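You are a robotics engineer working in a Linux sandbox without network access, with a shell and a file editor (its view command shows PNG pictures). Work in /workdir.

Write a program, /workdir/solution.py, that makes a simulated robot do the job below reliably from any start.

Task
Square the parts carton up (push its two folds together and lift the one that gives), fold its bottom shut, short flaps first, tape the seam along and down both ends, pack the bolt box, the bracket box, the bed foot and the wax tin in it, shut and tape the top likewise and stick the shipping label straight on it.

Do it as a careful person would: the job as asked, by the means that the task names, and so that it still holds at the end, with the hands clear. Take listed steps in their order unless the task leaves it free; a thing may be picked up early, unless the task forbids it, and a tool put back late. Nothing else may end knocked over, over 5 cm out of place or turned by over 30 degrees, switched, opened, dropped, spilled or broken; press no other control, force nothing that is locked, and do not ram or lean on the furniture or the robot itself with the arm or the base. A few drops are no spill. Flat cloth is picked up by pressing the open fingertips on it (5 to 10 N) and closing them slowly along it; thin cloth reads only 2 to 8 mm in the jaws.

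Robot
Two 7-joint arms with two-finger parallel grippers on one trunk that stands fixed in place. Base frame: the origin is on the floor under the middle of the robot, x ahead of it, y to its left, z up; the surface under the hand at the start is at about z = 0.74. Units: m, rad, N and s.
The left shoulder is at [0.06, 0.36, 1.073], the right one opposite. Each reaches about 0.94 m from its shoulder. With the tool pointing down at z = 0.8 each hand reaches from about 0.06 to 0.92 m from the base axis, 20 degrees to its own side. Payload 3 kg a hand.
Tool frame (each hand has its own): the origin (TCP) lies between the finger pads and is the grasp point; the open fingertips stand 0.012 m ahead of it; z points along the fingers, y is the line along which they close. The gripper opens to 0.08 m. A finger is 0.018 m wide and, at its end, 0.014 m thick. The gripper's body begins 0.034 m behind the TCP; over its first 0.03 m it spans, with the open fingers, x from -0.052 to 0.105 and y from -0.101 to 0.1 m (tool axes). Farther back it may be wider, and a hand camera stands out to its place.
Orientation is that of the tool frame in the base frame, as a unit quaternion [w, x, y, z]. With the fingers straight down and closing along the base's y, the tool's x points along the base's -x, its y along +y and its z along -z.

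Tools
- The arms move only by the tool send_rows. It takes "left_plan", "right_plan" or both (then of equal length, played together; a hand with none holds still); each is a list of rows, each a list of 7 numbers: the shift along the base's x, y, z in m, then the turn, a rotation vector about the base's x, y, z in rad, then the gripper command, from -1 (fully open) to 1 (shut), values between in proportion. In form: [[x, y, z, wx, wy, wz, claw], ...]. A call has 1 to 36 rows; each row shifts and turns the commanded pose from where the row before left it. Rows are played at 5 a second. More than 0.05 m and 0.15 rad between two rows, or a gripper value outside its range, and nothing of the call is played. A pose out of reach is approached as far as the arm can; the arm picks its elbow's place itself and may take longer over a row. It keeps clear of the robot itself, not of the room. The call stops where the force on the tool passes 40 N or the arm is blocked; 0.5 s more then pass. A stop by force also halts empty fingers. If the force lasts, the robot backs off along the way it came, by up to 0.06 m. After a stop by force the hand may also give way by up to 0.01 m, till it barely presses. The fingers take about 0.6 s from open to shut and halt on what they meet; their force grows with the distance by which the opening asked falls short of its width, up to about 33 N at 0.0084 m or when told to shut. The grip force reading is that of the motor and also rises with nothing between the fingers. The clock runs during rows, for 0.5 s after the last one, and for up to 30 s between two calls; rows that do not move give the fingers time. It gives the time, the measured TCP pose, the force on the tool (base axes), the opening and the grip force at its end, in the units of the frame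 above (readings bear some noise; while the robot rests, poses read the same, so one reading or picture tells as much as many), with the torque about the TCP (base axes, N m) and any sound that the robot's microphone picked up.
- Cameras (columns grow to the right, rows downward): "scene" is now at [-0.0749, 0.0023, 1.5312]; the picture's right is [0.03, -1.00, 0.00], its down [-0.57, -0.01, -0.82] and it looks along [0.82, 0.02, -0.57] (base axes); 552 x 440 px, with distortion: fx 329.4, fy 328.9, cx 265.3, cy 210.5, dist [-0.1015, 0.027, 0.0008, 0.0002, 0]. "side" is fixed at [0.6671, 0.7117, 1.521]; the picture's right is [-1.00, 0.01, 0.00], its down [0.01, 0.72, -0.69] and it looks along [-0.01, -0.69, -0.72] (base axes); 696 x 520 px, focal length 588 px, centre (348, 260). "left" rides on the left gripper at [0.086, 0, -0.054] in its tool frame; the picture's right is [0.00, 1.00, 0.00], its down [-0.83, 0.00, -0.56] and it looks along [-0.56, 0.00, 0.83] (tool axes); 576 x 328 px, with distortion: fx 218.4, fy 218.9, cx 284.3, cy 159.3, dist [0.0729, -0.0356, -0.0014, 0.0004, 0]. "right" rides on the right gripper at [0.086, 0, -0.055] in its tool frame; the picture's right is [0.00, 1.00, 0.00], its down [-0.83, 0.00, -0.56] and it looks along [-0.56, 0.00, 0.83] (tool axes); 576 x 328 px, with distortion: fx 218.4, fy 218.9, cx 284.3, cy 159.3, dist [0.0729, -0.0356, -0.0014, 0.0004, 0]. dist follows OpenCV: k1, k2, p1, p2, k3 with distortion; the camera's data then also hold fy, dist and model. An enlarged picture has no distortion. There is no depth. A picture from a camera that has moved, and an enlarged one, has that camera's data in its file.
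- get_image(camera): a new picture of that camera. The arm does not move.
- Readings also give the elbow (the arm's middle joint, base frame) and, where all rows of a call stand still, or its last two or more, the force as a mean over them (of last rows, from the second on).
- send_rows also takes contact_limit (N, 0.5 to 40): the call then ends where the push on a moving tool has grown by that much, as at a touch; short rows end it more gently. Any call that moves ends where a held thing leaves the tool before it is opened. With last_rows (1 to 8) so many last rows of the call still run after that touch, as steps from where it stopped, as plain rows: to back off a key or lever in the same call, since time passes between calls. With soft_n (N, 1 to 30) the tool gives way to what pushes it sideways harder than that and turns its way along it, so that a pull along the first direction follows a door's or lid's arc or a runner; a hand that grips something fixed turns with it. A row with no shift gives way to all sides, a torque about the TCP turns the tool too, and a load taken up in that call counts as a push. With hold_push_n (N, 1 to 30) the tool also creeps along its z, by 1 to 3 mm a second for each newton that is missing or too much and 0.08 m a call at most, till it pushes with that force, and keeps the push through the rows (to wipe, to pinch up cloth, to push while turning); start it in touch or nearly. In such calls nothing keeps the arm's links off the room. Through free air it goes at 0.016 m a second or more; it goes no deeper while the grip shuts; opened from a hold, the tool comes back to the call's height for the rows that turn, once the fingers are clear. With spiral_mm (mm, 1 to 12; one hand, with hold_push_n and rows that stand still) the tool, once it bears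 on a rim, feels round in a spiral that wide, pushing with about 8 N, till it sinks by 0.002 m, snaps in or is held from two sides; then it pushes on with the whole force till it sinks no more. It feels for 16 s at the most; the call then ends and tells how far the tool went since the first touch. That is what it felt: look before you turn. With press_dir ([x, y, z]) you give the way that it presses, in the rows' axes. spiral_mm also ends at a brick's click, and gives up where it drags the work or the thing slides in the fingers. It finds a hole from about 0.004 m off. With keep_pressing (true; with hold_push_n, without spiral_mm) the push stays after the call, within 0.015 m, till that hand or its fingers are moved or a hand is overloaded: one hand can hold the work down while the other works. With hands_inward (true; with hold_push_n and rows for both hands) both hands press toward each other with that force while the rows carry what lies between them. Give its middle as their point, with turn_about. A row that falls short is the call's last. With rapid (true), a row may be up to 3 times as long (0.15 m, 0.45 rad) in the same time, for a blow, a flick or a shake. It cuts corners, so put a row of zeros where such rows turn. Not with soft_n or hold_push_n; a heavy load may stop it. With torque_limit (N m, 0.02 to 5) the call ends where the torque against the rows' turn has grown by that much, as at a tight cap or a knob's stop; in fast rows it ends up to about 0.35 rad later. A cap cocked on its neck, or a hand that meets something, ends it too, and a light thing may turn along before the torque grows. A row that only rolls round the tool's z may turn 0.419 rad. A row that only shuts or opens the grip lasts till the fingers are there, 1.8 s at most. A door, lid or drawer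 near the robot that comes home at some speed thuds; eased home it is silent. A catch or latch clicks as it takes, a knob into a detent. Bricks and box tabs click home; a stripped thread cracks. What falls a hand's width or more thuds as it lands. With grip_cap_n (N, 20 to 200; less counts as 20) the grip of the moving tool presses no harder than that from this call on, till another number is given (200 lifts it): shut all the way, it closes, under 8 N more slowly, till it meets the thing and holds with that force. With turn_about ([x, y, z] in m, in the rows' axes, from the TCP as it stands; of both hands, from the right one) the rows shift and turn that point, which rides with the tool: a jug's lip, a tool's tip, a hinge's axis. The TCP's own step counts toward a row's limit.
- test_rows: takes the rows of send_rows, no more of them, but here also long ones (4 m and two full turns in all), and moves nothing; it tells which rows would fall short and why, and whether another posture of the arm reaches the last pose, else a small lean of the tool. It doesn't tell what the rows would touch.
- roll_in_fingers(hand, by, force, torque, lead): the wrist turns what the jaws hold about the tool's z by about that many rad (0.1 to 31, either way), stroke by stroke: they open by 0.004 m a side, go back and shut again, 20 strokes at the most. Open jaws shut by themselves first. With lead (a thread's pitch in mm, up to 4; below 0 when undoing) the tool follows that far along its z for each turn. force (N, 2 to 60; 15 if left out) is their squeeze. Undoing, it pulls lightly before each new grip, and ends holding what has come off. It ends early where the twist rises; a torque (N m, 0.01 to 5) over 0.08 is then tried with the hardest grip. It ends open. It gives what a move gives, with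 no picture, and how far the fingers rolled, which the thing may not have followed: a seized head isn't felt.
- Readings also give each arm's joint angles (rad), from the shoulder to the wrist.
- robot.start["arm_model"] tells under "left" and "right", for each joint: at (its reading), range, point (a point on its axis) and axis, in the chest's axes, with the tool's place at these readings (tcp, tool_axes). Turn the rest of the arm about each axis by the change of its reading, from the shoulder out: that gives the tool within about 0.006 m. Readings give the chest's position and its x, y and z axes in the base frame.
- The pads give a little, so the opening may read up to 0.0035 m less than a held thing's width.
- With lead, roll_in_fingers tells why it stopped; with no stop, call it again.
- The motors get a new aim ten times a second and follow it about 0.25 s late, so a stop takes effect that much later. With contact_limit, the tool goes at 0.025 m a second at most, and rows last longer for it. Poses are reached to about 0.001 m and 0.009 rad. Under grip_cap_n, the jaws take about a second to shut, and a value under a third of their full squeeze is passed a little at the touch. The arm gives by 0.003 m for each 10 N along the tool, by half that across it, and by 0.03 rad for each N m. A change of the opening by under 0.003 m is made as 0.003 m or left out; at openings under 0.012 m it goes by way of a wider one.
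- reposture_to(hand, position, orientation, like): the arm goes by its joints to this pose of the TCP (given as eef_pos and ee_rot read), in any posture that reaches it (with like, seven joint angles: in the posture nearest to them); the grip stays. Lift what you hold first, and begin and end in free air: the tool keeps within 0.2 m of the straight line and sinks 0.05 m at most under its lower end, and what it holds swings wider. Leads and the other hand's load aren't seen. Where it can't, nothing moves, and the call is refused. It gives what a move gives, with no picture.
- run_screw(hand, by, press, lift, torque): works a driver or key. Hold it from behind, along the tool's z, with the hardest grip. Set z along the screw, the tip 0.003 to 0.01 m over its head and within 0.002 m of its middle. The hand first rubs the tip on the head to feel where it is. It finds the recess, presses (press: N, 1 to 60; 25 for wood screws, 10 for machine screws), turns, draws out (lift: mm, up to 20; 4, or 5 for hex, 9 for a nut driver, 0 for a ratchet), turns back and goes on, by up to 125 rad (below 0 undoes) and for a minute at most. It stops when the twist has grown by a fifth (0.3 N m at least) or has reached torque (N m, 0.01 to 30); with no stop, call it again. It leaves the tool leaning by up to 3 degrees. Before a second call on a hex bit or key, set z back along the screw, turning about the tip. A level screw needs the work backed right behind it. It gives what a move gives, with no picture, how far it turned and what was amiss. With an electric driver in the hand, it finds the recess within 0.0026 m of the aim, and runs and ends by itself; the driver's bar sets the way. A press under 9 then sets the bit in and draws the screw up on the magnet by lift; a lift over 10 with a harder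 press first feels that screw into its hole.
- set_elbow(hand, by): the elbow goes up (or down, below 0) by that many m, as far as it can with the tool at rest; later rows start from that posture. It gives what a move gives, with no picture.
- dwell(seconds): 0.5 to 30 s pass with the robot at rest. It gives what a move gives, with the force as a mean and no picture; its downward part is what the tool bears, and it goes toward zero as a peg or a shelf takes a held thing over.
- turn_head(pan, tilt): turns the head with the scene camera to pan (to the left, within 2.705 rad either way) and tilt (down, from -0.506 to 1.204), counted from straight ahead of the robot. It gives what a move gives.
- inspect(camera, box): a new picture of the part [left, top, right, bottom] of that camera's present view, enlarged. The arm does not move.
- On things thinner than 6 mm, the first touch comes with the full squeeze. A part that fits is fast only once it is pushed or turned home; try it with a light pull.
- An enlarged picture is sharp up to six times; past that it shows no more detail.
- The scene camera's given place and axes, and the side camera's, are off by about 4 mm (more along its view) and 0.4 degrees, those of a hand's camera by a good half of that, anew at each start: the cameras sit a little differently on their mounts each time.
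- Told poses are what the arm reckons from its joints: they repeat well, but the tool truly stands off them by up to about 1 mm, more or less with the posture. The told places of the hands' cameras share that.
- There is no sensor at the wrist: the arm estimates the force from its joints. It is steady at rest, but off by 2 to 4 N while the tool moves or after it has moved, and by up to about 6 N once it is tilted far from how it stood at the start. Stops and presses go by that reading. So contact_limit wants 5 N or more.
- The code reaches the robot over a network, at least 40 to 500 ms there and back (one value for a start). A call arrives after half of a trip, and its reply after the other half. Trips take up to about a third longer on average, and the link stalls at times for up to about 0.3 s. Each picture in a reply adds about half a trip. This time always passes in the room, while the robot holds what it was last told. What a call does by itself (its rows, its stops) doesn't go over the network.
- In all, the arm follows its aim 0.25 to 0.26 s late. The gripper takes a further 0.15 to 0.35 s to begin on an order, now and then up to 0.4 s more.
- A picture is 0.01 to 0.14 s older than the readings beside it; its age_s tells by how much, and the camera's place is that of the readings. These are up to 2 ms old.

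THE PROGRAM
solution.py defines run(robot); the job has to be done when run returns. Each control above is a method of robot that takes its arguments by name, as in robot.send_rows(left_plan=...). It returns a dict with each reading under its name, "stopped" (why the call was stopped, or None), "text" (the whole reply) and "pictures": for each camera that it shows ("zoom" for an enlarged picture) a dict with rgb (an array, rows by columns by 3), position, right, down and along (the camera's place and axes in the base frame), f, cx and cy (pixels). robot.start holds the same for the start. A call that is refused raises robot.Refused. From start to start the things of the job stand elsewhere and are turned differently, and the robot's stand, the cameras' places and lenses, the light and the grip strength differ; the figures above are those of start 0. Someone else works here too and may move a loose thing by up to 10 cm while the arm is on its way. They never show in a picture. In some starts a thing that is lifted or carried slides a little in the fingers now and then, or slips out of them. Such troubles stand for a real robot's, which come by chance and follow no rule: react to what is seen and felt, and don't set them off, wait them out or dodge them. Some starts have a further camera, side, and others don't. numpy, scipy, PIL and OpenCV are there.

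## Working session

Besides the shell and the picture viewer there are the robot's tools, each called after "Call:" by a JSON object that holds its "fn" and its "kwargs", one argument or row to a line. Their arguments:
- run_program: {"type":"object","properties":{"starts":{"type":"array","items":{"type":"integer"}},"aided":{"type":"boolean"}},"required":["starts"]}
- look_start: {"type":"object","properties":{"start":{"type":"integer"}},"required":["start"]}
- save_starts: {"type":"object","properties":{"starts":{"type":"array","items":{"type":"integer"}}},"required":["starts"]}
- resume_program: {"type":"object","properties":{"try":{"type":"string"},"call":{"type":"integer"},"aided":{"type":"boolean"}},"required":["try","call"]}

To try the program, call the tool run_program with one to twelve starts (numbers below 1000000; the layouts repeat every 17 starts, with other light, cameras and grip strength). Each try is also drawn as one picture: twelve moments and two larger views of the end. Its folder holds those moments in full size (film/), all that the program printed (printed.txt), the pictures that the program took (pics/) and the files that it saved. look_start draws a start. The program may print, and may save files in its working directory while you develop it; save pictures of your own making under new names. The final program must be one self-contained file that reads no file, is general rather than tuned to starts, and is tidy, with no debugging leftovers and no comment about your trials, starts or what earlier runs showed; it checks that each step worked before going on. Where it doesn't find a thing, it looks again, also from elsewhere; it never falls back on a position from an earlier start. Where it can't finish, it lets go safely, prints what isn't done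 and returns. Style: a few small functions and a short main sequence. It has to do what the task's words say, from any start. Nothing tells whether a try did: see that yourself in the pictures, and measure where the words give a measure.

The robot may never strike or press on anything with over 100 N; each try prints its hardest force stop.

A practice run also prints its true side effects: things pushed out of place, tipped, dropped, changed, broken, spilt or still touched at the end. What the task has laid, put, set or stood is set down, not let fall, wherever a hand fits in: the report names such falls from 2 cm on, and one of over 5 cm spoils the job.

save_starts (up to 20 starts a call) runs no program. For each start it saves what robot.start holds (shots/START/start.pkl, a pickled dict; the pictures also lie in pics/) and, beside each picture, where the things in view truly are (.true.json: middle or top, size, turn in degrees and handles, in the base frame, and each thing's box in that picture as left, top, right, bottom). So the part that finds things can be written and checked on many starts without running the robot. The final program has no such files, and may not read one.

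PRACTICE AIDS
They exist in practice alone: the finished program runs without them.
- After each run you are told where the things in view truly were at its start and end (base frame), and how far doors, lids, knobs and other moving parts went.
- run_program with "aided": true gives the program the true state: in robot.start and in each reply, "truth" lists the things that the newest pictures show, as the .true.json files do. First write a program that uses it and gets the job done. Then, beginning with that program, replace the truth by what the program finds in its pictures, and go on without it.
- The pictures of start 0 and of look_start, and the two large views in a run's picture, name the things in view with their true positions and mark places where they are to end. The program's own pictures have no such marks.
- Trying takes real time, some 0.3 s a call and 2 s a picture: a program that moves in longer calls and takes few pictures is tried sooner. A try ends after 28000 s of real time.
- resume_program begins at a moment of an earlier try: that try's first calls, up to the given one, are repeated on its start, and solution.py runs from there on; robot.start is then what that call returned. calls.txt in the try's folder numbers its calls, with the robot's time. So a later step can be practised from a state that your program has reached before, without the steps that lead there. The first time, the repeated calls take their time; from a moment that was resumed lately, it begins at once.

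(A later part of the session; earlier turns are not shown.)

```bash
cd /workdir/dev/src; sed -n 58,88p 15_things.py; cat 30_carton.py 40_tape.py
```

```text
def tape_gun(turn, *showing):
    """The gun as it lies after this turn, known by the coats that then show."""
    lowest = min((solid @ turn[2]).min() for _, solid in GUN_COATS.values())
    coats = {name: (colours, solid @ turn.T - lowest * Z) for name, (colours, solid) in GUN_COATS.items()}
    return Thing("red tape gun", [box_around(coats[name][1]) for name in ("roll", "head", "handle")],
                 [coats[name] for name in showing], range(-180, 180, 15))


def tumbled(item, turn):
    """The item after this turn, known by its own colour, within which print may show."""
    solid = (corners(item.parts[0]) - item.parts[0].height / 2 * Z) @ turn.T
    middle, own = -solid[:, 2].min() * Z, item.coats[0][0]
    return Thing(item.name, [box_around(middle + solid)],
                 [(own, middle + solid), (own + PRINT, middle + 0.7 * solid)], range(0, 180, 30))


def on_edge(thing):
    return thing.parts[0].height > thing.parts[0].width


GUN = tape_gun(np.eye(3), "roll", "hub", "handle")
GUN_ON_BACK = tape_gun(spin(X, 180), "roll", "core", "head", "handle", "plate")
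GUN_ON_ROLLER = tape_gun(spin(Y, -6.5) @ spin(X, 90), "roll", "head", "handle")
GUN_ON_TREAD = tape_gun(spin(Y, -21) @ spin(X, -90), "roll", "head", "handle")
BOX_TURNS = spin(X, 180), spin(X, 90), spin(X, 90) @ spin(Z, 90)
FALLEN = {GUN.name: [GUN_ON_BACK, GUN_ON_ROLLER, GUN_ON_TREAD],
          BOLT_BOX.name: [tumbled(BOLT_BOX, turn) for turn in BOX_TURNS],
          BRACKET_BOX.name: [tumbled(BRACKET_BOX, turn) for turn in BOX_TURNS],
          WAX_TIN.name: [WAX_TIN._replace(coats=[(["metal"], face(0.05, 0.05, 0.025, round=True))], farthest=0.935)]}



# ---------------------------------------------------------------- squaring and turning the carton

def on_flat(flat, side, height, gap=SHUT):
    return at(flat.point(side * 0.13, 0.03, TABLE + height), tool(0, -10), gap=gap)


def slide_flat(rig, flat, goal):
    """Drags the flat carton to `goal` under a fingertip of each hand."""
    rig.both(lambda side: [on_flat(flat, side, 0.03), on_flat(flat, side, 0.0055)], speed=0.012)
    rig.both(lambda side: [on_flat(flat.toward(goal, share), side, 0.0055) for share in (0.33, 0.67, 1)], speed=0.02)
    rig.both(lambda side: on_flat(goal, side, 0.05))


def rising_fold(flat, angle, inward=0.0, up=0.0):
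    """A point just under the right fold, when the short walls have risen to `angle`."""
    return flat.point(-FLAT_L + 0.15 * (1 - cos(angle)) + inward, 0,
                      TABLE + 0.002 + 0.15 * max(sin(angle) - 0.04, 0) + up)


def break_open(rig, flat):
    """Pushes the folds together and lifts the right one till the flat carton has given."""
    def finger(side, angle, squeeze, up=0.0):
        point = rising_fold(flat, angle, squeeze, up) if side < 0 else flat.point(FLAT_L - squeeze, 0, TABLE + 0.002 + up)
        return at(point, tool(flat.yaw - 90), (0, -side * 0.014, 0.012), SHUT)

    rig.travel(**{hand: finger(side, 0, -0.014, 0.025) for hand, side in SIDE.items()})
    rig.both(lambda side: [finger(side, *step) for step in
                           ((0, -0.014), (0, 0.008), (5, 0.008), (5, 0.015), (9, 0.015), (15, 0.011), (22, 0.006), (30, 0.003))],
             speed=0.005)
    if (rig.pose("left").p - rig.aim["left"].p)[1] > 0.006:
        rig.both(lambda side: [finger(side, 0, 0.005), finger(side, 0, -0.01)], speed=0.008)
        raise Snag("the folds did not give")
    rig.both(lambda side: [finger(side, *step) for step in
                           ((34, 0.002), (20, -0.002), (8, -0.004), (8, -0.02), (8, -0.02, 0.06))], speed=0.015)


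def square_up(rig, flat):
    """Lifts the right fold against the left hand and bends the creases past square."""
    def backstop(outward, height=0.002):
        return at(flat.point(FLAT_L + outward, 0, TABLE + height), tool(flat.yaw - 180),
                  (-0.009, 0, 0.012), gap=0.05)

    def hook(angle, inward=0.0, up=0.0, lean=13):
        """The outer finger at the rising fold, the inner one over the panel that it carries."""
        pitch = np.interp(angle, (90, 140), (0, -10))
        return at(rising_fold(flat, angle, inward, up), tool(flat.yaw - 90, pitch, lean), (0, -0.04, 0.012), OPEN)

    rig.travel(0.86, left=backstop(0.014, 0.03), right=hook(6, -0.014, 0.03))
    rig.move(left=backstop(0.014), right=hook(6, -0.014), speed=0.006)
    squeeze = {6: 0.007, 14: 0.006, 22: 0.005, 30: 0.003}
    rig.move(left=[backstop(-s) for s in squeeze.values()],
             right=[hook(angle, s) for angle, s in squeeze.items()], speed=0.007)
    angles = range(40, 91, 10)
    # From half way on, the rising wall leans on the left hand's body, which makes room.
    rig.move(left=[backstop(max(-0.002, 0.043 - 0.054 * cos(a) / sin(a))) for a in angles],
             right=[hook(a) for a in angles], speed=0.014)
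    rig.move(right=hook(90, 0, 0.003, lean=1), speed=0.004)
    rig.move(left=[backstop(0.06, 0.03), backstop(0.16, 0.25)])
    rig.move(right=[hook(a, 0, 0.005, lean=0) for a in range(100, 141, 10)], speed=0.014)
    rig.wait(CREASE_TIME)
    rig.move(right=[hook(a, 0, 0.017, lean=0) for a in range(140, 99, -10)] + [hook(90, 0, 0.06, lean=0)], speed=0.02)


def stand_up(rig, tube, spot):
    """Takes the lying tube by its upper flap and stands it on its far end."""
    def held(share, lift, back=0.0, gap=None):
        place, roll = tube.toward(spot.facing(90), share), 90 * share
        middle = place.point(z=TABLE + (WALL / 2 + FLAP) * sin(roll) + 0.0785 * cos(roll) + lift)
        grasp = [-0.112 - back, -HALF_W * cos(tube.opening), HALF_W]
        return Pose(middle + spin(Z, place.yaw - 90) @ spin(Y, roll) @ grasp,
                    tool(place.yaw - 180, 0, 90 - roll), gap)

    rig.reposture("left", held(0, 0.06, 0.08), [0.99, 0.4, -0.13, 2.48, -2.25, 1.36, 1.4])
    rig.move(left=[held(0, 0, 0.05, 0.052), held(0, 0)], speed=0.025)
    pinch_card(rig)
    rig.move(left=[held(share, 0.045) for share in (0, 0.25, 0.5, 0.75, 1)], speed=0.025, turn=0.11)
    rig.move(left=held(1, 0), speed=0.012)
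    rig.grip("left", 0.05)
    rig.move(left=held(1, 0, 0.06))


def pinch_card(rig):
    rig.grip("left", SHUT)
    if not 0.5 * CARD < rig.gap("left") < 2 * CARD:
        raise Snag("missed the flap")


def shift_by_flap(rig, carton, spot):
    """Brings the open carton to the work spot by its left long flap."""
    def held(share, lift=0.0, back=0.0, gap=None):
        place, reach = carton.toward(spot, share), FLAP - 0.016 + back
        return Pose(place.point(0, HALF_W - reach * sin(carton.long_flaps), carton.rim + reach * cos(carton.long_flaps) + lift),
                    tool(place.yaw, 0, np.clip(carton.long_flaps, -20, 20)), gap)

    rig.travel(1.06, left=held(0, back=0.05, gap=0.06))
    rig.move(left=held(0), speed=0.02)
    pinch_card(rig)
    rig.move(left=[held(share, 0.005) for share in (0, 0.25, 0.5, 0.75, 1)] + [held(1)], speed=0.03)
    rig.grip("left", 0.05)
    rig.move(left=held(1, back=0.05))


def turn_over(rig, carton, spot):
    """Clamps the carton between both hands and turns it end over end onto its taped bottom."""
    def clamp(side, z, share=0.0, angle=0, off=-0.004):
        place = carton.toward(Place(0.665, spot.y, 0), share)
        frame = spin(Z, place.yaw) @ spin(Y, angle)
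        lean = (50 if angle < 90 else 25) * cos(angle)
        reach = HALF_W + CARD / 2 + 0.012 * cos(lean) + 0.009 * abs(sin(lean)) + off
        return Pose(place.point(z=z + 0.012 * abs(sin(lean))) + frame @ [-0.04, side * reach, 0],
                    frame @ tool(-90 * side, lean - 90), OPEN)

    grasp = UPSIDE_DOWN - 0.058
    rest = UPRIGHT + UPSIDE_DOWN - WALL - grasp
    rig.travel(0.96, **{hand: clamp(side, grasp + 0.03, off=0.016) for hand, side in SIDE.items()})
    rig.both(lambda side: [clamp(side, grasp, off=0.012), clamp(side, grasp)], speed=0.008)
    try:
        rig.both(lambda side: [clamp(side, grasp + 0.02, share) for share in (0, 0.25, 0.5, 0.75, 1)]
                 + [clamp(side, 0.925, 1, angle) for angle in range(0, 151, 15)]
                 + [clamp(side, 0.89, 1, 165), clamp(side, rest + 0.025, 1, 180)], speed=0.025, turn=0.11)
    except Snag:
        rig.set_down(BOTH)
        raise
    rig.both(lambda side: [clamp(side, rest, 1, 180), clamp(side, rest, 1, 180, 0.015)], speed=0.008)
    rig.both(lambda side: clamp(side, rest + 0.1, 1, 180, 0.06))


# ---------------------------------------------------------------- the flaps

def on_short_flap(carton, side, inward, height):
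    """The inner fingertip, `inward` of the short flap's crease and `height` over it."""
    lean = max(np.interp(inward, (-0.09, -0.03, 0.02), (16, 11, 0)), np.interp(height, (0.02, 0.055), (0, 6)))
    return at(carton.point(-side * (HALF_L - inward), 0, carton.rim - CARD + height),
              tool(carton.yaw + 90 - 15 * side, -lean), (0, -side * 0.047, 0.012), OPEN)


def on_long_flap(carton, side, inward, height):
    """Both fingertips, `inward` of the long flap's crease and `height` over it."""
    lean = np.interp(inward, (-0.09, -0.02), (0, 22))
    return at(carton.point(0, side * (HALF_W - inward), carton.rim + height),
              tool(carton.yaw - 90 * side, -lean), gap=OPEN)


def bend_flaps(rig, finger, carton, path, way_out):
    """Takes both hands, mirrored, through (inward, height) points and lets the creases set."""
    rig.travel(**{hand: finger(carton, side, *path[0]) for hand, side in SIDE.items()})
    rig.both(lambda side: [finger(carton, side, *point) for point in path[1:]], speed=0.016)
    rig.wait(CREASE_TIME)
    rig.both(lambda side: [finger(carton, side, *point) for point in way_out], speed=0.025)


def behind_flap(angle):
    """Points that take a fingertip down outside a flap at `angle`, and raise a spread flap."""
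    outside, top = FLAP * sin(min(angle, 0)) - 0.03, FLAP * cos(min(angle, 0))
    return ([(outside, top + 0.03), (outside, top - 0.032)]
            + [(0.06 * sin(a) - 0.009, 0.06 * cos(a) - 0.004) for a in range(-45, 0, 15) if a > angle])


def fold_short_flaps(rig, carton):
    """Bends the short flaps well past level, so that they stay down."""
    bend_flaps(rig, on_short_flap, carton,
               behind_flap(carton.short_flaps)
               + [(-0.009, 0.06), (0.021, 0.053), (0.04, 0.029), (0.045, 0.002), (0.049, -0.017),
                  (0.037, -0.033), (0.027, -0.038), (0.02, -0.038)],
               [(0.037, -0.036), (0.042, 0.03)])


def fold_long_flaps(rig, carton):
    """Bends the long flaps down to level; they spring back half way."""
    bend_flaps(rig, on_long_flap, carton,
               behind_flap(carton.long_flaps)
               + [(-0.008, 0.063), (0.014, 0.061), (0.028, 0.052), (0.038, 0.039), (0.042, 0.026),
                  (0.042, 0.014), (0.04, 0.002)],
               [(0.036, 0.03), (0.02, 0.08)])


def drag_shut(rig, carton, goal):
    """Holds both long flaps down and draws the carton to `goal`."""
    def pressing(side, share, height):
        return on_long_flap(carton.toward(goal, share), side, 0.022, height)

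    rig.travel(**{hand: pressing(side, 0, 0.09) for hand, side in SIDE.items()})
    rig.both(lambda side: [pressing(side, share, 0.002) for share in (0, 0.25, 0.5, 0.75, 1)], speed=0.012)
    rig.both(lambda side: pressing(side, 1, 0.09), speed=0.02)


def spread_long_flaps(rig, carton):
    bend_flaps(rig, on_long_flap, carton,
               [(0.03, 0.11), (0.03, 0.055)]
               + [(0.055 * sin(a) + 0.008 * cos(a), 0.055 * cos(a) + 0.004) for a in range(0, -121, -20)],
               [(-0.045, 0.05), (-0.045, 0.09)])


def spread_short_flaps(rig, carton):
    bend_flaps(rig, on_short_flap, carton,
               [(0.025, 0.11), (0.025, 0.055)]
               + [(0.055 * sin(a) + 0.008 * cos(a), 0.055 * cos(a)) for a in range(0, -76, -15)],
               [(-0.03, 0.05), (-0.02, 0.09)])


# ---------------------------------------------------------------- the tape gun

ROLLER = 0.012                           # its radius


@dataclass
class Hold:
    """How the gun sits in the right hand: its shifts, and how far its head has sagged."""
    along: float = 0.0
    across: float = 0.0
    up: float = 0.0
    sag: float = 0.0


SLID = Hold(along=0.06)                  # allowed for when the gun has slid too far to be measured


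def on_gun(gun, hold=Hold(), up=0.0, back=0.0, gap=None):
    """The right hand on the handle of the lying gun."""
    return at(gun.point(-0.036 - hold.along, -0.018, TABLE + 0.029 + up),
              tool(gun.yaw + 180, 23 + hold.sag), (0, 0, back), gap)


def roller_at(carton, hold, along, z, tilt, across=0.0):
    """The right hand with the gun's roller there and its handle tilted toward the robot."""
    frame = spin(Z, carton.yaw) @ spin(Y, -tilt)
    return Pose(carton.point(along, across, z) + frame @ [0.0325, 0, 0.178 + hold.along],
                frame @ tool(90, hold.sag - 67))


ELBOW_OUT = {"left": [-0.85, 0.6, 1.4, 2.0, -0.7, 0.95, 0.0],
             "right": [-1.0, 1.1, 1.3, 1.9, -1.4, 0.85, -2.4]}


def see_hold(rig, start, **steps):
    """Measures the hold by the dark ring around the gun's hub, which lies right under the hand's camera."""
    rig.wait(0.8)
    picture, hand = Picture(*rig.pictures(["right"])), rig.pose("right")
    lines, angles = picture.near_dark_lines(), np.arange(95, 266, 5)
    ring = np.c_[ROLL.along + 0.0375 * cos(angles), ROLL.across + 0.0375 * sin(angles), TABLE + 0.056 + 0 * angles]

    def score(hold):
        grasp = on_gun(Place(0, 0), hold)
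        points = hand.p + (ring + [0, hold.across, hold.up] - grasp.p) @ grasp.R @ hand.R.T
        return picture.sample(lines, points[None]).mean()

    match, hold = climb(score, start, steps or dict(along=0.003, sag=2), 6)
    return hold if match > 0.85 else SLID


def firm_hold(rig, start, **steps):
    hold = see_hold(rig, start, **steps)
    if hold.along > 0.025 or abs(hold.sag) > 12:
        raise Snag("the gun sits badly in the fingers")
    return hold


def reach_gun(rig, gun):
    rig.reposture("right", on_gun(gun, up=0.2), ELBOW_OUT["right"])
    rig.move(right=on_gun(gun, back=0.07, gap=OPEN))


def grip_handle(rig):
    rig.grip("right", SHUT)
    if not 0.016 < rig.gap("right") < 0.028:
        raise Snag("missed the gun's handle")


def grip_gun(rig, gun):
    rig.move(right=[on_gun(gun, back=0.05), on_gun(gun)], speed=0.015)
    grip_handle(rig)
    return firm_hold(rig, Hold(), along=0.003, across=0.003, up=0.003)


def swing_up(gun, hold):
    """Poses that raise the handle of the lifted gun while its head stays low over the table."""
    flat, raised = on_gun(gun, hold, up=0.045), roller_at(Place(0.76, -0.24, -25), hold, 0, 0.8, 15)
    turn = Rotation.from_matrix(raised.R @ flat.R.T).as_rotvec()
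    return [Pose(flat.p + (raised.p - flat.p) * [share, share, sin(90 * share)],
                 Rotation.from_rotvec(turn * share).as_matrix() @ flat.R) for share in np.linspace(0, 1, 7)]


def lift_gun(rig, gun, hold):
    rig.move(right=swing_up(gun, hold), speed=0.02, turn=0.1)
    return firm_hold(rig, hold)


def on_both_flaps(carton, height, across=0.0):
    return at(carton.point(-0.075, across, carton.rim + height), tool(carton.yaw, -12), gap=OPEN)


def hold_shut(rig, carton):
    rig.reposture("left", on_both_flaps(carton, 0.15), ELBOW_OUT["left"])
    rig.move(left=on_both_flaps(carton, 0.07))
    rig.move(left=on_both_flaps(carton, 0.008), speed=0.014)
    rig.press("left", on_both_flaps(carton, 0.006), 0.011)


def facing_end(carton, side):
    """A hand whose camera sees the end wall on its side."""
    return Pose(carton.point(-side * HALF_L, 0, carton.rim + 0.15) + [-0.02, side * 0.15, 0], tool(-90 * side), OPEN)


def lay_tape(rig, carton, hold):
    """Runs a strip up the far end, along the seam and down the near end, and cuts it.

    The left hand holds the flaps shut ahead of the roller, then steadies the carton from the side.
    The right elbow is kept out to the side, so that the wrist never has to bend backward.
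    """
    def roller(along, height, tilt, across=0.0):
        return roller_at(carton, hold, along, carton.rim + height, tilt, across)

    def feel_end(side, guess, height, tilt):
        """Presses the roller on an end wall; returns where along the carton that wall lies."""
        start = guess + side * (ROLLER + 0.004)
        depth = rig.press("right", roller(start, height, tilt), 0.004, -side * spin(Z, carton.yaw) @ X)
        return start - side * (depth + pressed)

    def on_rim(height, outward=0.0, lean=60):
        return at(carton.point(-0.06, HALF_W - 0.018 + outward, carton.rim + height),
                  tool(carton.yaw + 105, lean), (-0.009, 0, 0.012), gap=0.05)

    length, pressed, down, elbow = 2 * HALF_L + CARD, ROLLER - 0.007, -0.058, carton.rim + 0.2
    rig.lower_elbow("right", elbow)
    rig.move(right=roller(length / 2 + 0.04, down, -50), speed=0.02, turn=0.1)
    hold = firm_hold(rig, hold)
    far = feel_end(1, length / 2, down, -50)
    rig.move(right=roller(far + pressed, -0.002, -50), speed=0.007)
    for step in (far + 0.006, 0.011, -34), (far + 0.001, 0.017, -19), (far - 0.006, 0.017, -3):
        rig.move(right=roller(*step), speed=0.007, turn=0.1)
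        rig.lower_elbow("right", elbow)
    hold = firm_hold(rig, hold)
    top = ROLLER - rig.press("right", roller(far - 0.006, ROLLER, -3), 0.0055)
    rig.move(right=roller(0.04, top, -3), speed=0.01)

    rig.move(left=[on_both_flaps(carton, 0.04), on_both_flaps(carton, 0.05, 0.13), on_rim(0.04, 0.05, 40), on_rim(0.02)])
    rig.lower_elbow("left", carton.rim + 0.25)
    rig.press("left", on_rim(0.003), 0.011)
    near = far - length
    rig.move(right=roller(near + 0.004, top, -3), speed=0.012)
    rig.move(right=[roller(near - 0.012, ROLLER, -3), roller(near - 0.02, ROLLER, 15), roller(near - 0.02, -0.005, 70)],
             speed=0.007)
    wall = feel_end(-1, near, -0.005, 70) - pressed
    rig.move(right=roller(wall, down, 70), speed=0.007)
    rig.move(right=[roller(wall, down, 45), roller(wall - 0.002, down, 25)], turn=0.08)
    rig.move(right=roller(wall - 0.038, down, 20), speed=0.01)


def lay_gun_down(rig, carton, rest, hold):
    """Brings the gun back over the carton and then low over the table."""
    over, beyond = (roller_at(carton, hold, along, carton.rim + 0.045, 15, across)
                    for along, across in ((0.03, -0.08), (0.12, -0.12)))
    rig.move(right=[shifted(rig.aim["right"], (over.p - rig.aim["right"].p) * Z), over], speed=0.03)
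    rig.lower_elbow("right", carton.rim + 0.22)
    rig.move(right=[beyond, *swing_up(rest, hold)[::-1]], speed=0.03, turn=0.1)
    rig.move(right=on_gun(rest, hold), speed=0.008)
    rig.grip("right", 0.06)
    rig.move(right=[on_gun(rest, hold, back=0.07), on_gun(rest, up=0.2)], speed=0.03)


def put_gun_back(rig, carton, rest, hold):
    """Lays the gun down as it now sits in the fingers, and looks anew if that is halted."""
    for _ in range(3):
        with suppress(Snag):
            if rig.holds("right"):
                lay_gun_down(rig, carton, rest, see_hold(rig, hold))
    if rig.holds("right"):
        rig.back_off(["right"])
```

```bash
cd /workdir/dev/src; cat 50_pack.py 55_fallen.py 60_label.py
```

```text
# ---------------------------------------------------------------- planning grasps

def balls(xs, ys, zs, radius):
    return [(x, y, z, radius) for x in xs for y in ys for z in zs]


# The hand as balls in the tool frame: body, camera, plug, last link and, at the end, the fingers.
HAND = np.array(balls((-0.018, 0, 0.018), np.linspace(-0.089, 0.089, 11), (-0.046, -0.07, -0.093), 0.012)
                + balls((0.079, 0.095), (-0.006, 0.006), (-0.059, -0.072), 0.011)
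                + balls((-0.041,), (-0.03, 0, 0.03), (-0.053, -0.07), 0.012)
                + balls((0,), (0,), (-0.15, -0.18, -0.21), 0.052)
                + balls((0,), (-0.045, 0.045), (0.002, -0.012, -0.027), 0.01))
FLOOR = TABLE + CARD

# The hand only fits into the carton with its fingers closing along it, so the items make two stacks at its middle.
# For each item: its place across the carton, the height at which it is let go, the hand's turn and its leans.
Stowage = namedtuple("Stowage", "across release turn leans")
STOWAGE = {"bolt box": Stowage(0.031, FLOOR + 0.006, -90, (25, 30)),
           "bracket box": Stowage(0.034, FLOOR + 0.038, 90, (-5, 0)),
           "bed foot": Stowage(-0.045, FLOOR + 0.013, 90, (25,)),
           "wax tin": Stowage(-0.044, FLOOR + 0.041, 90, (15, 20))}

Grasp = namedtuple("Grasp", "hand pick put room")


def hand_points(pose):
    points = HAND[:, :3].copy()
    if pose.gap == SHUT:
        points[-6:, 1] *= 0.15
    return pose.p + points @ pose.R.T


def forearm_points(hand, pose):
    """The wrist's centre, and the forearm's end, which carries it from one side."""
    centre = wrist(hand, pose)
    aside = np.cross(centre - pose.p, pose.R[:, 2])
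    return [centre, centre + 0.08 * SIDE[hand] * aside / np.linalg.norm(aside)]


def play(hand, pose):
    """How far the arm is from being stretched straight, and its wrist from its stops in turning and bending."""
    span, fingers = wrist(hand, pose) - SHOULDER[hand], pose.R[:, 2]
    length, heading = np.linalg.norm(span), np.arctan2(span[1], span[0])
    twist = abs(SIDE[hand] * (wrist_yaw(hand, pose.R) - np.degrees(heading)) + 45)
    forearm_slope = np.arcsin(span[2] / length) - np.arccos(min((length ** 2 + 0.0475) / (0.786 * length), 1))
    bend = forearm_slope + np.arctan2(-fingers[2], fingers[:2] @ [np.cos(heading), np.sin(heading)])
    return min(reach_left(hand, pose), 0.002 * (145 - twist), 0.05 * (bend + 0.2))


def distances(points, obstacles):
    """Each point's distance from the nearest of the obstacles, which are (place, parts) pairs."""
    gaps = []
    for place, parts in obstacles:
        for part in parts:
            d = np.abs((points - place.point(part.along, part.across)) @ spin(Z, place.yaw))
            if part.round:
                d[:, 0], d[:, 1] = np.hypot(d[:, 0], d[:, 1]), 0
            gaps.append(np.linalg.norm(np.maximum(d - [part.length / 2, part.width / 2, part.height], 0), axis=1))
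    return np.min(gaps, axis=0)


def outline(place, parts):
    return place.points(np.vstack([corners(part) for part in parts]))


def room_at(hand, pose, obstacles):
    """The least margin that the arm has in this pose: in its reach, over the table and among the obstacles."""
    reach = play(hand, pose)
    if reach < 0:
        return reach
    points, radii = np.vstack([forearm_points(hand, pose), hand_points(pose)]), np.r_[0.06, 0.055, HAND[:, 3]]
    return min(reach, (points[:, 2] - radii - TABLE)[:-6].min(), (distances(points, obstacles) - radii).min())


def on_item(item, point, yaw, lean, offset=0.0, roll=0):
    """The hand high up on an item that stands on `point`."""
    part = item.parts[0]
    height = max(part.height - (0.008 if roll else 0.003),
                 0.004 + 0.012 * cos(lean) + 0.009 * abs(sin(lean)) + 0.048 * abs(sin(roll)))
    return Pose(point + spin(Z, yaw) @ [offset, 0, height], tool(yaw, 0, roll) @ spin(Y, lean))


def best_of(options):
    """Of (grasp, cost) pairs, the grasp with the most room that reaches least toward the back of the table."""
    def merit(option):
        (hand, pick, put, room), cost = option
        outermost = (hand_points(pick)[:, 0] + HAND[:, 3]).max()
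        turning = abs(wrist_yaw(hand, pick.R) - wrist_yaw(hand, put.R))
        return min(room, 0.012) + 0.1 * min(room, 0.04) - 0.15 * max(outermost - 0.95, 0) - 1.5e-5 * turning - cost

    return max(options, key=merit)[0]


def plan_packing(item, place, carton, obstacles):
    """Chooses the hand, its heading and its lean for taking the item straight into the carton."""
    part, (across, release, turn, leans) = item.parts[0], STOWAGE[item.name]
    headings, offsets = (range(0, 360, 15), [0]) if part.round else ([place.yaw, place.yaw + 180], [0, -0.012, 0.012])
    obstacles, options = [*obstacles, as_obstacle(carton)], []
    for hand, yaw, lean, offset, tilt in product(SIDE, headings, leans, offsets, (0, -10, 10)):
        pick = on_item(item, place.point(), yaw, lean + tilt, offset)
        put = on_item(item, carton.point(0, across, release + abs(sin(tilt)) * part.length / 4),
                      carton.yaw + turn, lean, offset)
        room = min(play(hand, put), room_at(hand, pick, obstacles))
        options.append((Grasp(hand, pick, put, room), 0.3 * abs(offset) + 0.0005 * abs(tilt)))
    return best_of(options)


def plan_fetching(item, place, carton, obstacles, free_places):
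    """For an item that cannot be packed from where it stands: a move to a place from which it can."""
    headings, offset = (range(0, 360, 10), 0.007) if item.parts[0].round else (place.yaw + np.r_[0, 180], 0.02)
    options = []
    for hand, yaw, askew, lean, shift, roll in product(SIDE, headings, [0] if item.parts[0].round else [0, -15, 15],
                                                       range(-35, 56, 5), (0, -offset, offset), (0, -16, 16)):
        pick = on_item(item, place.point(), yaw + askew, lean, shift, roll)
        options.append((Grasp(hand, pick, pick, room_at(hand, pick, obstacles)),
                        0.0002 * abs(roll) + 0.0001 * abs(askew) + 0.00002 * abs(lean) + 0.05 * abs(shift)))
    hand, pick, _, room = best_of(options)
    puts = []
    for free, turn in product(free_places if room > 0 else [], (0, 45, -45, 90, -90)):
        goal = replace(free, yaw=place.yaw + turn)
        put = shifted(carried(pick, place, goal), 0.003 * Z)
        if room_at(hand, put, obstacles) > min(room, 0.012):
            puts.append((plan_packing(item, goal, carton, obstacles).room, put))
            if puts[-1][0] > 0.01 or len(puts) > 20:
                break
    if not puts:
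        raise Cramped(place)
    return Grasp(hand, pick, max(puts, key=itemgetter(0))[1], room)


# ---------------------------------------------------------------- packing

def way_into(carton, item):
    """Shifts from the item's place in the carton: in clear of the wall, then over to it, past the other stack."""
    across, release, _, _ = STOWAGE[item.name]
    inward, rim = -0.012 * np.sign(across) * spin(Z, carton.yaw) @ Y, (carton.rim - release) * Z
    return [inward + rim + 0.03 * Z, inward + rim - 0.008 * Z, rim - 0.028 * Z]


def grip_item(rig, item, place, hand, pick):
    rig.move(speed=0.015, **{hand: [shifted(pick, 0.03 * Z), pick]})
    rig.grip(hand, SHUT)
    seen = Scene(rig.pictures([hand])).thing_near(item, place)
    if not 0.02 < rig.gap(hand) < item.parts[0].width + 0.012 or seen and not seen.near(place, 0.02):
        raise Snag(f"missed the {item.name}")


def carry(rig, grasp, way, clear):
    """Takes the gripped item over things at the height `clear`, and sets it down by `way`."""
    hand, pick, put, _ = grasp
    way = [shifted(put, shift) for shift in way]
    try:
        rig.move(speed=0.015, **{hand: shifted(pick, 0.03 * Z)})
        rig.travel(clear, **{hand: way[0]})
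        rig.move(speed=0.012, **{hand: way})
    except Snag:
        if rig.holds(hand):
            rig.travel(clear, **{hand: shifted(pick, 0.03 * Z)})
        raise
    rig.set_down([hand], put.p[2], force=12)
    rig.grip(hand, min(rig.gap(hand) + 0.021, OPEN))
    rig.move(speed=0.02, **{hand: way[::-1]})


# ---------------------------------------------------------------- things that have fallen

HANDLE_END = -0.138                      # held here, the gun swings down between the fingers
HANGING = 0.292                          # how far it then hangs down


def plan_fingertip(ways, place, parts, obstacles):
    """The hand and its poses for the best of these (points, cost) ways, whose first two points lie clear of the thing."""
    options = []
    for (points, cost), hand, yaw, lean in product(ways, SIDE, range(0, 360, 20), range(-60, 61, 15)):
        path = [at(point, tool(yaw, lean), (-0.009 * np.sign(lean), 0, 0.012), SHUT) for point in points]
        room = room_at(hand, path[1], [*obstacles, (place, parts)])
        if room > 0:
            room = min(room, *(room_at(hand, pose, obstacles) for pose in path))
        if room > 0:
            options.append((min(room, 0.012) + 0.1 * room - 0.00004 * abs(lean) - cost, hand, path))
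    if not options:
        raise Cramped(place)
    return max(options, key=itemgetter(0))[1:]


def tip_over(rig, lie, place, obstacles):
    """Pushes over a thing that stands on edge, to a side on which it has room to land."""
    part, ways = lie.parts[0], []
    for side in 1, -1:
        landing = [each._replace(width=each.height, across=part.across + side * (part.width + each.height) / 2)
                   for each in lie.parts]
        points = outline(place, landing)
        if distances(points, obstacles).min() > 0.005:
            push = 0.75 * part.height
            arc = [(-part.width * cos(a) + push * sin(a) - 0.012, part.width * sin(a) + push * cos(a))
                   for a in (0, 20, 40, 58)]
            path = [(arc[0][0] - 0.017, part.height + 0.035), (arc[0][0] - 0.017, push), *arc, (arc[-1][0], push + 0.07)]
            ways.append(([place.point(0.7 * part.along, part.across + side * (part.width / 2 + across), TABLE + height)
                          for across, height in path], 0.05 * abs(points[:, 0].mean() - 0.76)))
    hand, path = plan_fingertip(ways, place, lie.parts, obstacles)
    rig.travel(1.05, **{hand: path[0]})
    rig.move(speed=0.012, **{hand: path[1:]})


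def drag_gun(rig, lie, gun, goal, obstacles):
    """Presses on the flat-lying gun, as near to its middle as a hand gets, and draws it to `goal`."""
    roll, _, handle = lie.parts
    middle = gun.point(roll.along, roll.across, TABLE + roll.height)
    spots = [middle, *(middle + 0.041 * spin(Z, angle) @ X for angle in range(0, 360, 60)),
             *(gun.point(along, handle.across, TABLE + handle.height) for along in (-0.06, -0.13))]
    ways = [([spot + 0.04 * Z, spot + 0.016 * Z, spot, spot + share * (goal.point() - gun.point())],
             0.15 * np.linalg.norm(spot - middle) - 0.01 * share) for spot, share in product(spots, (1, 0.4))]
    hand, (above, _, touch, end) = plan_fingertip(ways, gun, lie.parts, obstacles)
    rig.travel(1.05, **{hand: above})
    rig.set_down([hand], touch.p[2] - 0.01)
    rig.press(hand, rig.aim[hand], 0.005)
    rig.move(speed=0.012, **{hand: [shifted(rig.aim[hand], end.p - touch.p + up * Z) for up in (0, 0.05)]})


def laying_down(rest, flip):
    """Poses that swing the hanging gun's head forward, and bring its handle back and down."""
    return [Pose(rest.point(HANDLE_END + 0.26 * (1 - sin(a)), HANDLE.across, TABLE + 0.029 * sin(a) + HANGING * cos(a)),
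                 spin(Z, rest.yaw) @ spin(Y, a / 4 - 45) @ tool(flip)) for a in range(10, 91, 10)]


def plan_hanging(lie, gun, obstacles):
    """The room for the right hand at the end of the handle, the hand's pose there and its turn against the gun."""
    options = []
    for flip, lean in product((0, 180), range(-30, 31, 15)):
        pick = Pose(gun.point(HANDLE_END, lie.parts[2].across, TABLE + 0.029), tool(gun.yaw + flip, lean))
        room = room_at("right", pick, [*obstacles, (gun, lie.parts[:2])])
        options.append((min(room, 0.015) - 0.00005 * abs(lean), pick, flip + 180 * (lie is GUN_ON_BACK)))
    return max(options, key=itemgetter(0))


def within_reach(lie, gun, obstacles):
    """The place nearby to which the gun is best drawn, for the right hand to get at the end of its handle."""
    def clearance(place):
        return min(distances(outline(place, lie.parts), obstacles).min(), 0.01)

    def merit(goal):
        return plan_hanging(lie, goal, obstacles)[0] + clearance(goal) - 0.02 * goal.distance(gun)

    goals = [Place(gun.x + x, gun.y + y, gun.yaw) for x, y in product(np.arange(-0.3, 0.11, 0.03), np.arange(-0.18, 0.13, 0.03))]
    best = max((goal for goal in goals if goal.x > min(0.64, gun.x - 0.001)
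                and all(clearance(gun.toward(goal, share)) > 0 for share in (0.25, 0.5, 0.75, 1))), key=merit, default=gun)
    if merit(best) < min(merit(gun) + 0.04, 0.007):
        raise Cramped(gun)
    return best


def hang_and_lay(rig, pick, path):
    """Lifts the gun by the end of its handle till it hangs, and lays it down along `path`."""
    rig.move(right=[shifted(pick, 0.03 * Z), pick], speed=0.015)
    grip_handle(rig)
    rig.move(right=shifted(pick, 0.2 * Z), speed=0.02)
    rig.travel(TABLE + HANGING + 0.06, right=path[0])
    rig.move(right=path, speed=0.02)
    rig.grip("right", 0.06)
    rig.move(right=shifted(path[-1], 0.06 * Z), speed=0.02)


# ---------------------------------------------------------------- the label

LABEL_ACROSS = -0.034                    # beside the seam, on the near flap
LABEL_POSTURE = [-0.9, 1.1, 1.2, 1.9, -1.9, 0.7, -0.3]


def on_label(label, back=0.0, up=0.0, gap=None):
    """The left hand at the end of the label that overhangs its feeder."""
    return at(label.point(0, -0.0515, TABLE + 0.077 + up), tool(label.yaw, 0, 52), (0, 0, back), gap)


def reach_label(rig, label):
    rig.reposture("left", on_label(label, 0.035, 0.13), LABEL_POSTURE)
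    rig.move(left=on_label(label, 0.035, gap=0.048))


def label_edges(margin):
    """Points along the label's free end and its two sides, `margin` outside them."""
    u, v = 0.034 + margin, 0.0525 + margin
    return np.array([np.linspace((*start, 0.075), (*end, 0.075), 12) for start, end in
                     (((-0.03, -v), (0.03, -v)), ((-u, -0.048), (-u, 0.04)), ((u, -0.048), (u, 0.04)))])


def see_label(rig, label):
    """Fits the label's edges from close by; the two nearer ones stand out against the dark feeder and the table."""
    picture = Picture(*rig.pictures(["left"]))
    white = np.min(picture.channels, axis=0)

    def contrasts(place):
        inner, outer = (np.array([picture.sample(white, place.points(label_edges(side * margin)))
                                  for margin in (0.0007, 0.002)]) for side in (-1, 1))
        return np.clip(inner - outer, -0.3, 0.6).mean(axis=(0, 2))

    def score(place):
        return contrasts(place).sum()

    starts = [Place(label.x + x, label.y + y, label.yaw) for x, y in product(np.arange(-0.018, 0.02, 0.003), repeat=2)]
    _, best = max((climb(score, start, dict(x=0.002, y=0.002, yaw=2)) for start in sorted(starts, key=score)[-4:]),
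                  key=itemgetter(0))
    if contrasts(best)[:2].min() < 0.36 or not best.near(label, 0.025, 15):
        raise Snag("the label is no longer there")
    return Place(*best.point(0.002, 0.0025)[:2], best.yaw)       # bright paper seems to reach a little nearer


def take_label(rig, label):
    rig.move(left=on_label(label), speed=0.012)
    rig.grip("left", SHUT)
    rig.move(left=[on_label(label, up=0.05), on_label(label, 0.015, 0.11)], speed=0.008)


def over_carton(carton, along, height):
    """The left hand holding the label steeply, to lay it down toward the far end."""
    return Pose(carton.point(along, LABEL_ACROSS, carton.rim + CARD + height), tool(carton.yaw - 90, 0, 30))


def on_stuck_label(carton, along, across, height):
    return at(carton.point(along, LABEL_ACROSS + across, carton.rim + CARD + height),
              tool(carton.yaw + 135, -60), (0.009, 0, 0.012), SHUT)


def dab(rig, carton, points):
    """Presses the right fingertips on (along, across) points of the label, and stays on the last."""
    for point in points:
        above = on_stuck_label(carton, *point, 0.012)
        rig.move(right=[shifted(rig.aim["right"], max(above.p[2] - rig.aim["right"].p[2], 0) * Z), above], speed=0.02)
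        rig.press("right", on_stuck_label(carton, *point, 0), 0.006)


def stick_label(rig, carton):
    """Lays the label on; the right hand holds it down while it is peeled off the left finger."""
    rig.travel(0.99, left=over_carton(carton, 0, 0.125), right=on_stuck_label(carton, 0.08, -0.06, 0.032))
    rig.move(left=[over_carton(carton, -0.008, 0.07), over_carton(carton, -0.026, 0.048),
                   over_carton(carton, -0.0335, 0.033)], speed=0.007)
    dab(rig, carton, [(0.035, -0.018), (0.008, -0.018)])
    rig.grip("left", 0.015)
    rig.move(left=[over_carton(carton, -0.06, 0.045), over_carton(carton, -0.09, 0.07)], speed=0.007)
    rig.move(left=over_carton(carton, -0.14, 0.17), right=shifted(rig.aim["right"], 0.018 * Z))


def rub_label(rig, carton):
    rig.travel(0.9, right=on_stuck_label(carton, 0, 0, 0.03))
    dab(rig, carton, [(0, 0), (-0.025, 0), (-0.042, 0), (0.04, 0.01)])
    rig.move(right=on_stuck_label(carton, 0.04, 0.01, 0.04), speed=0.02)
```

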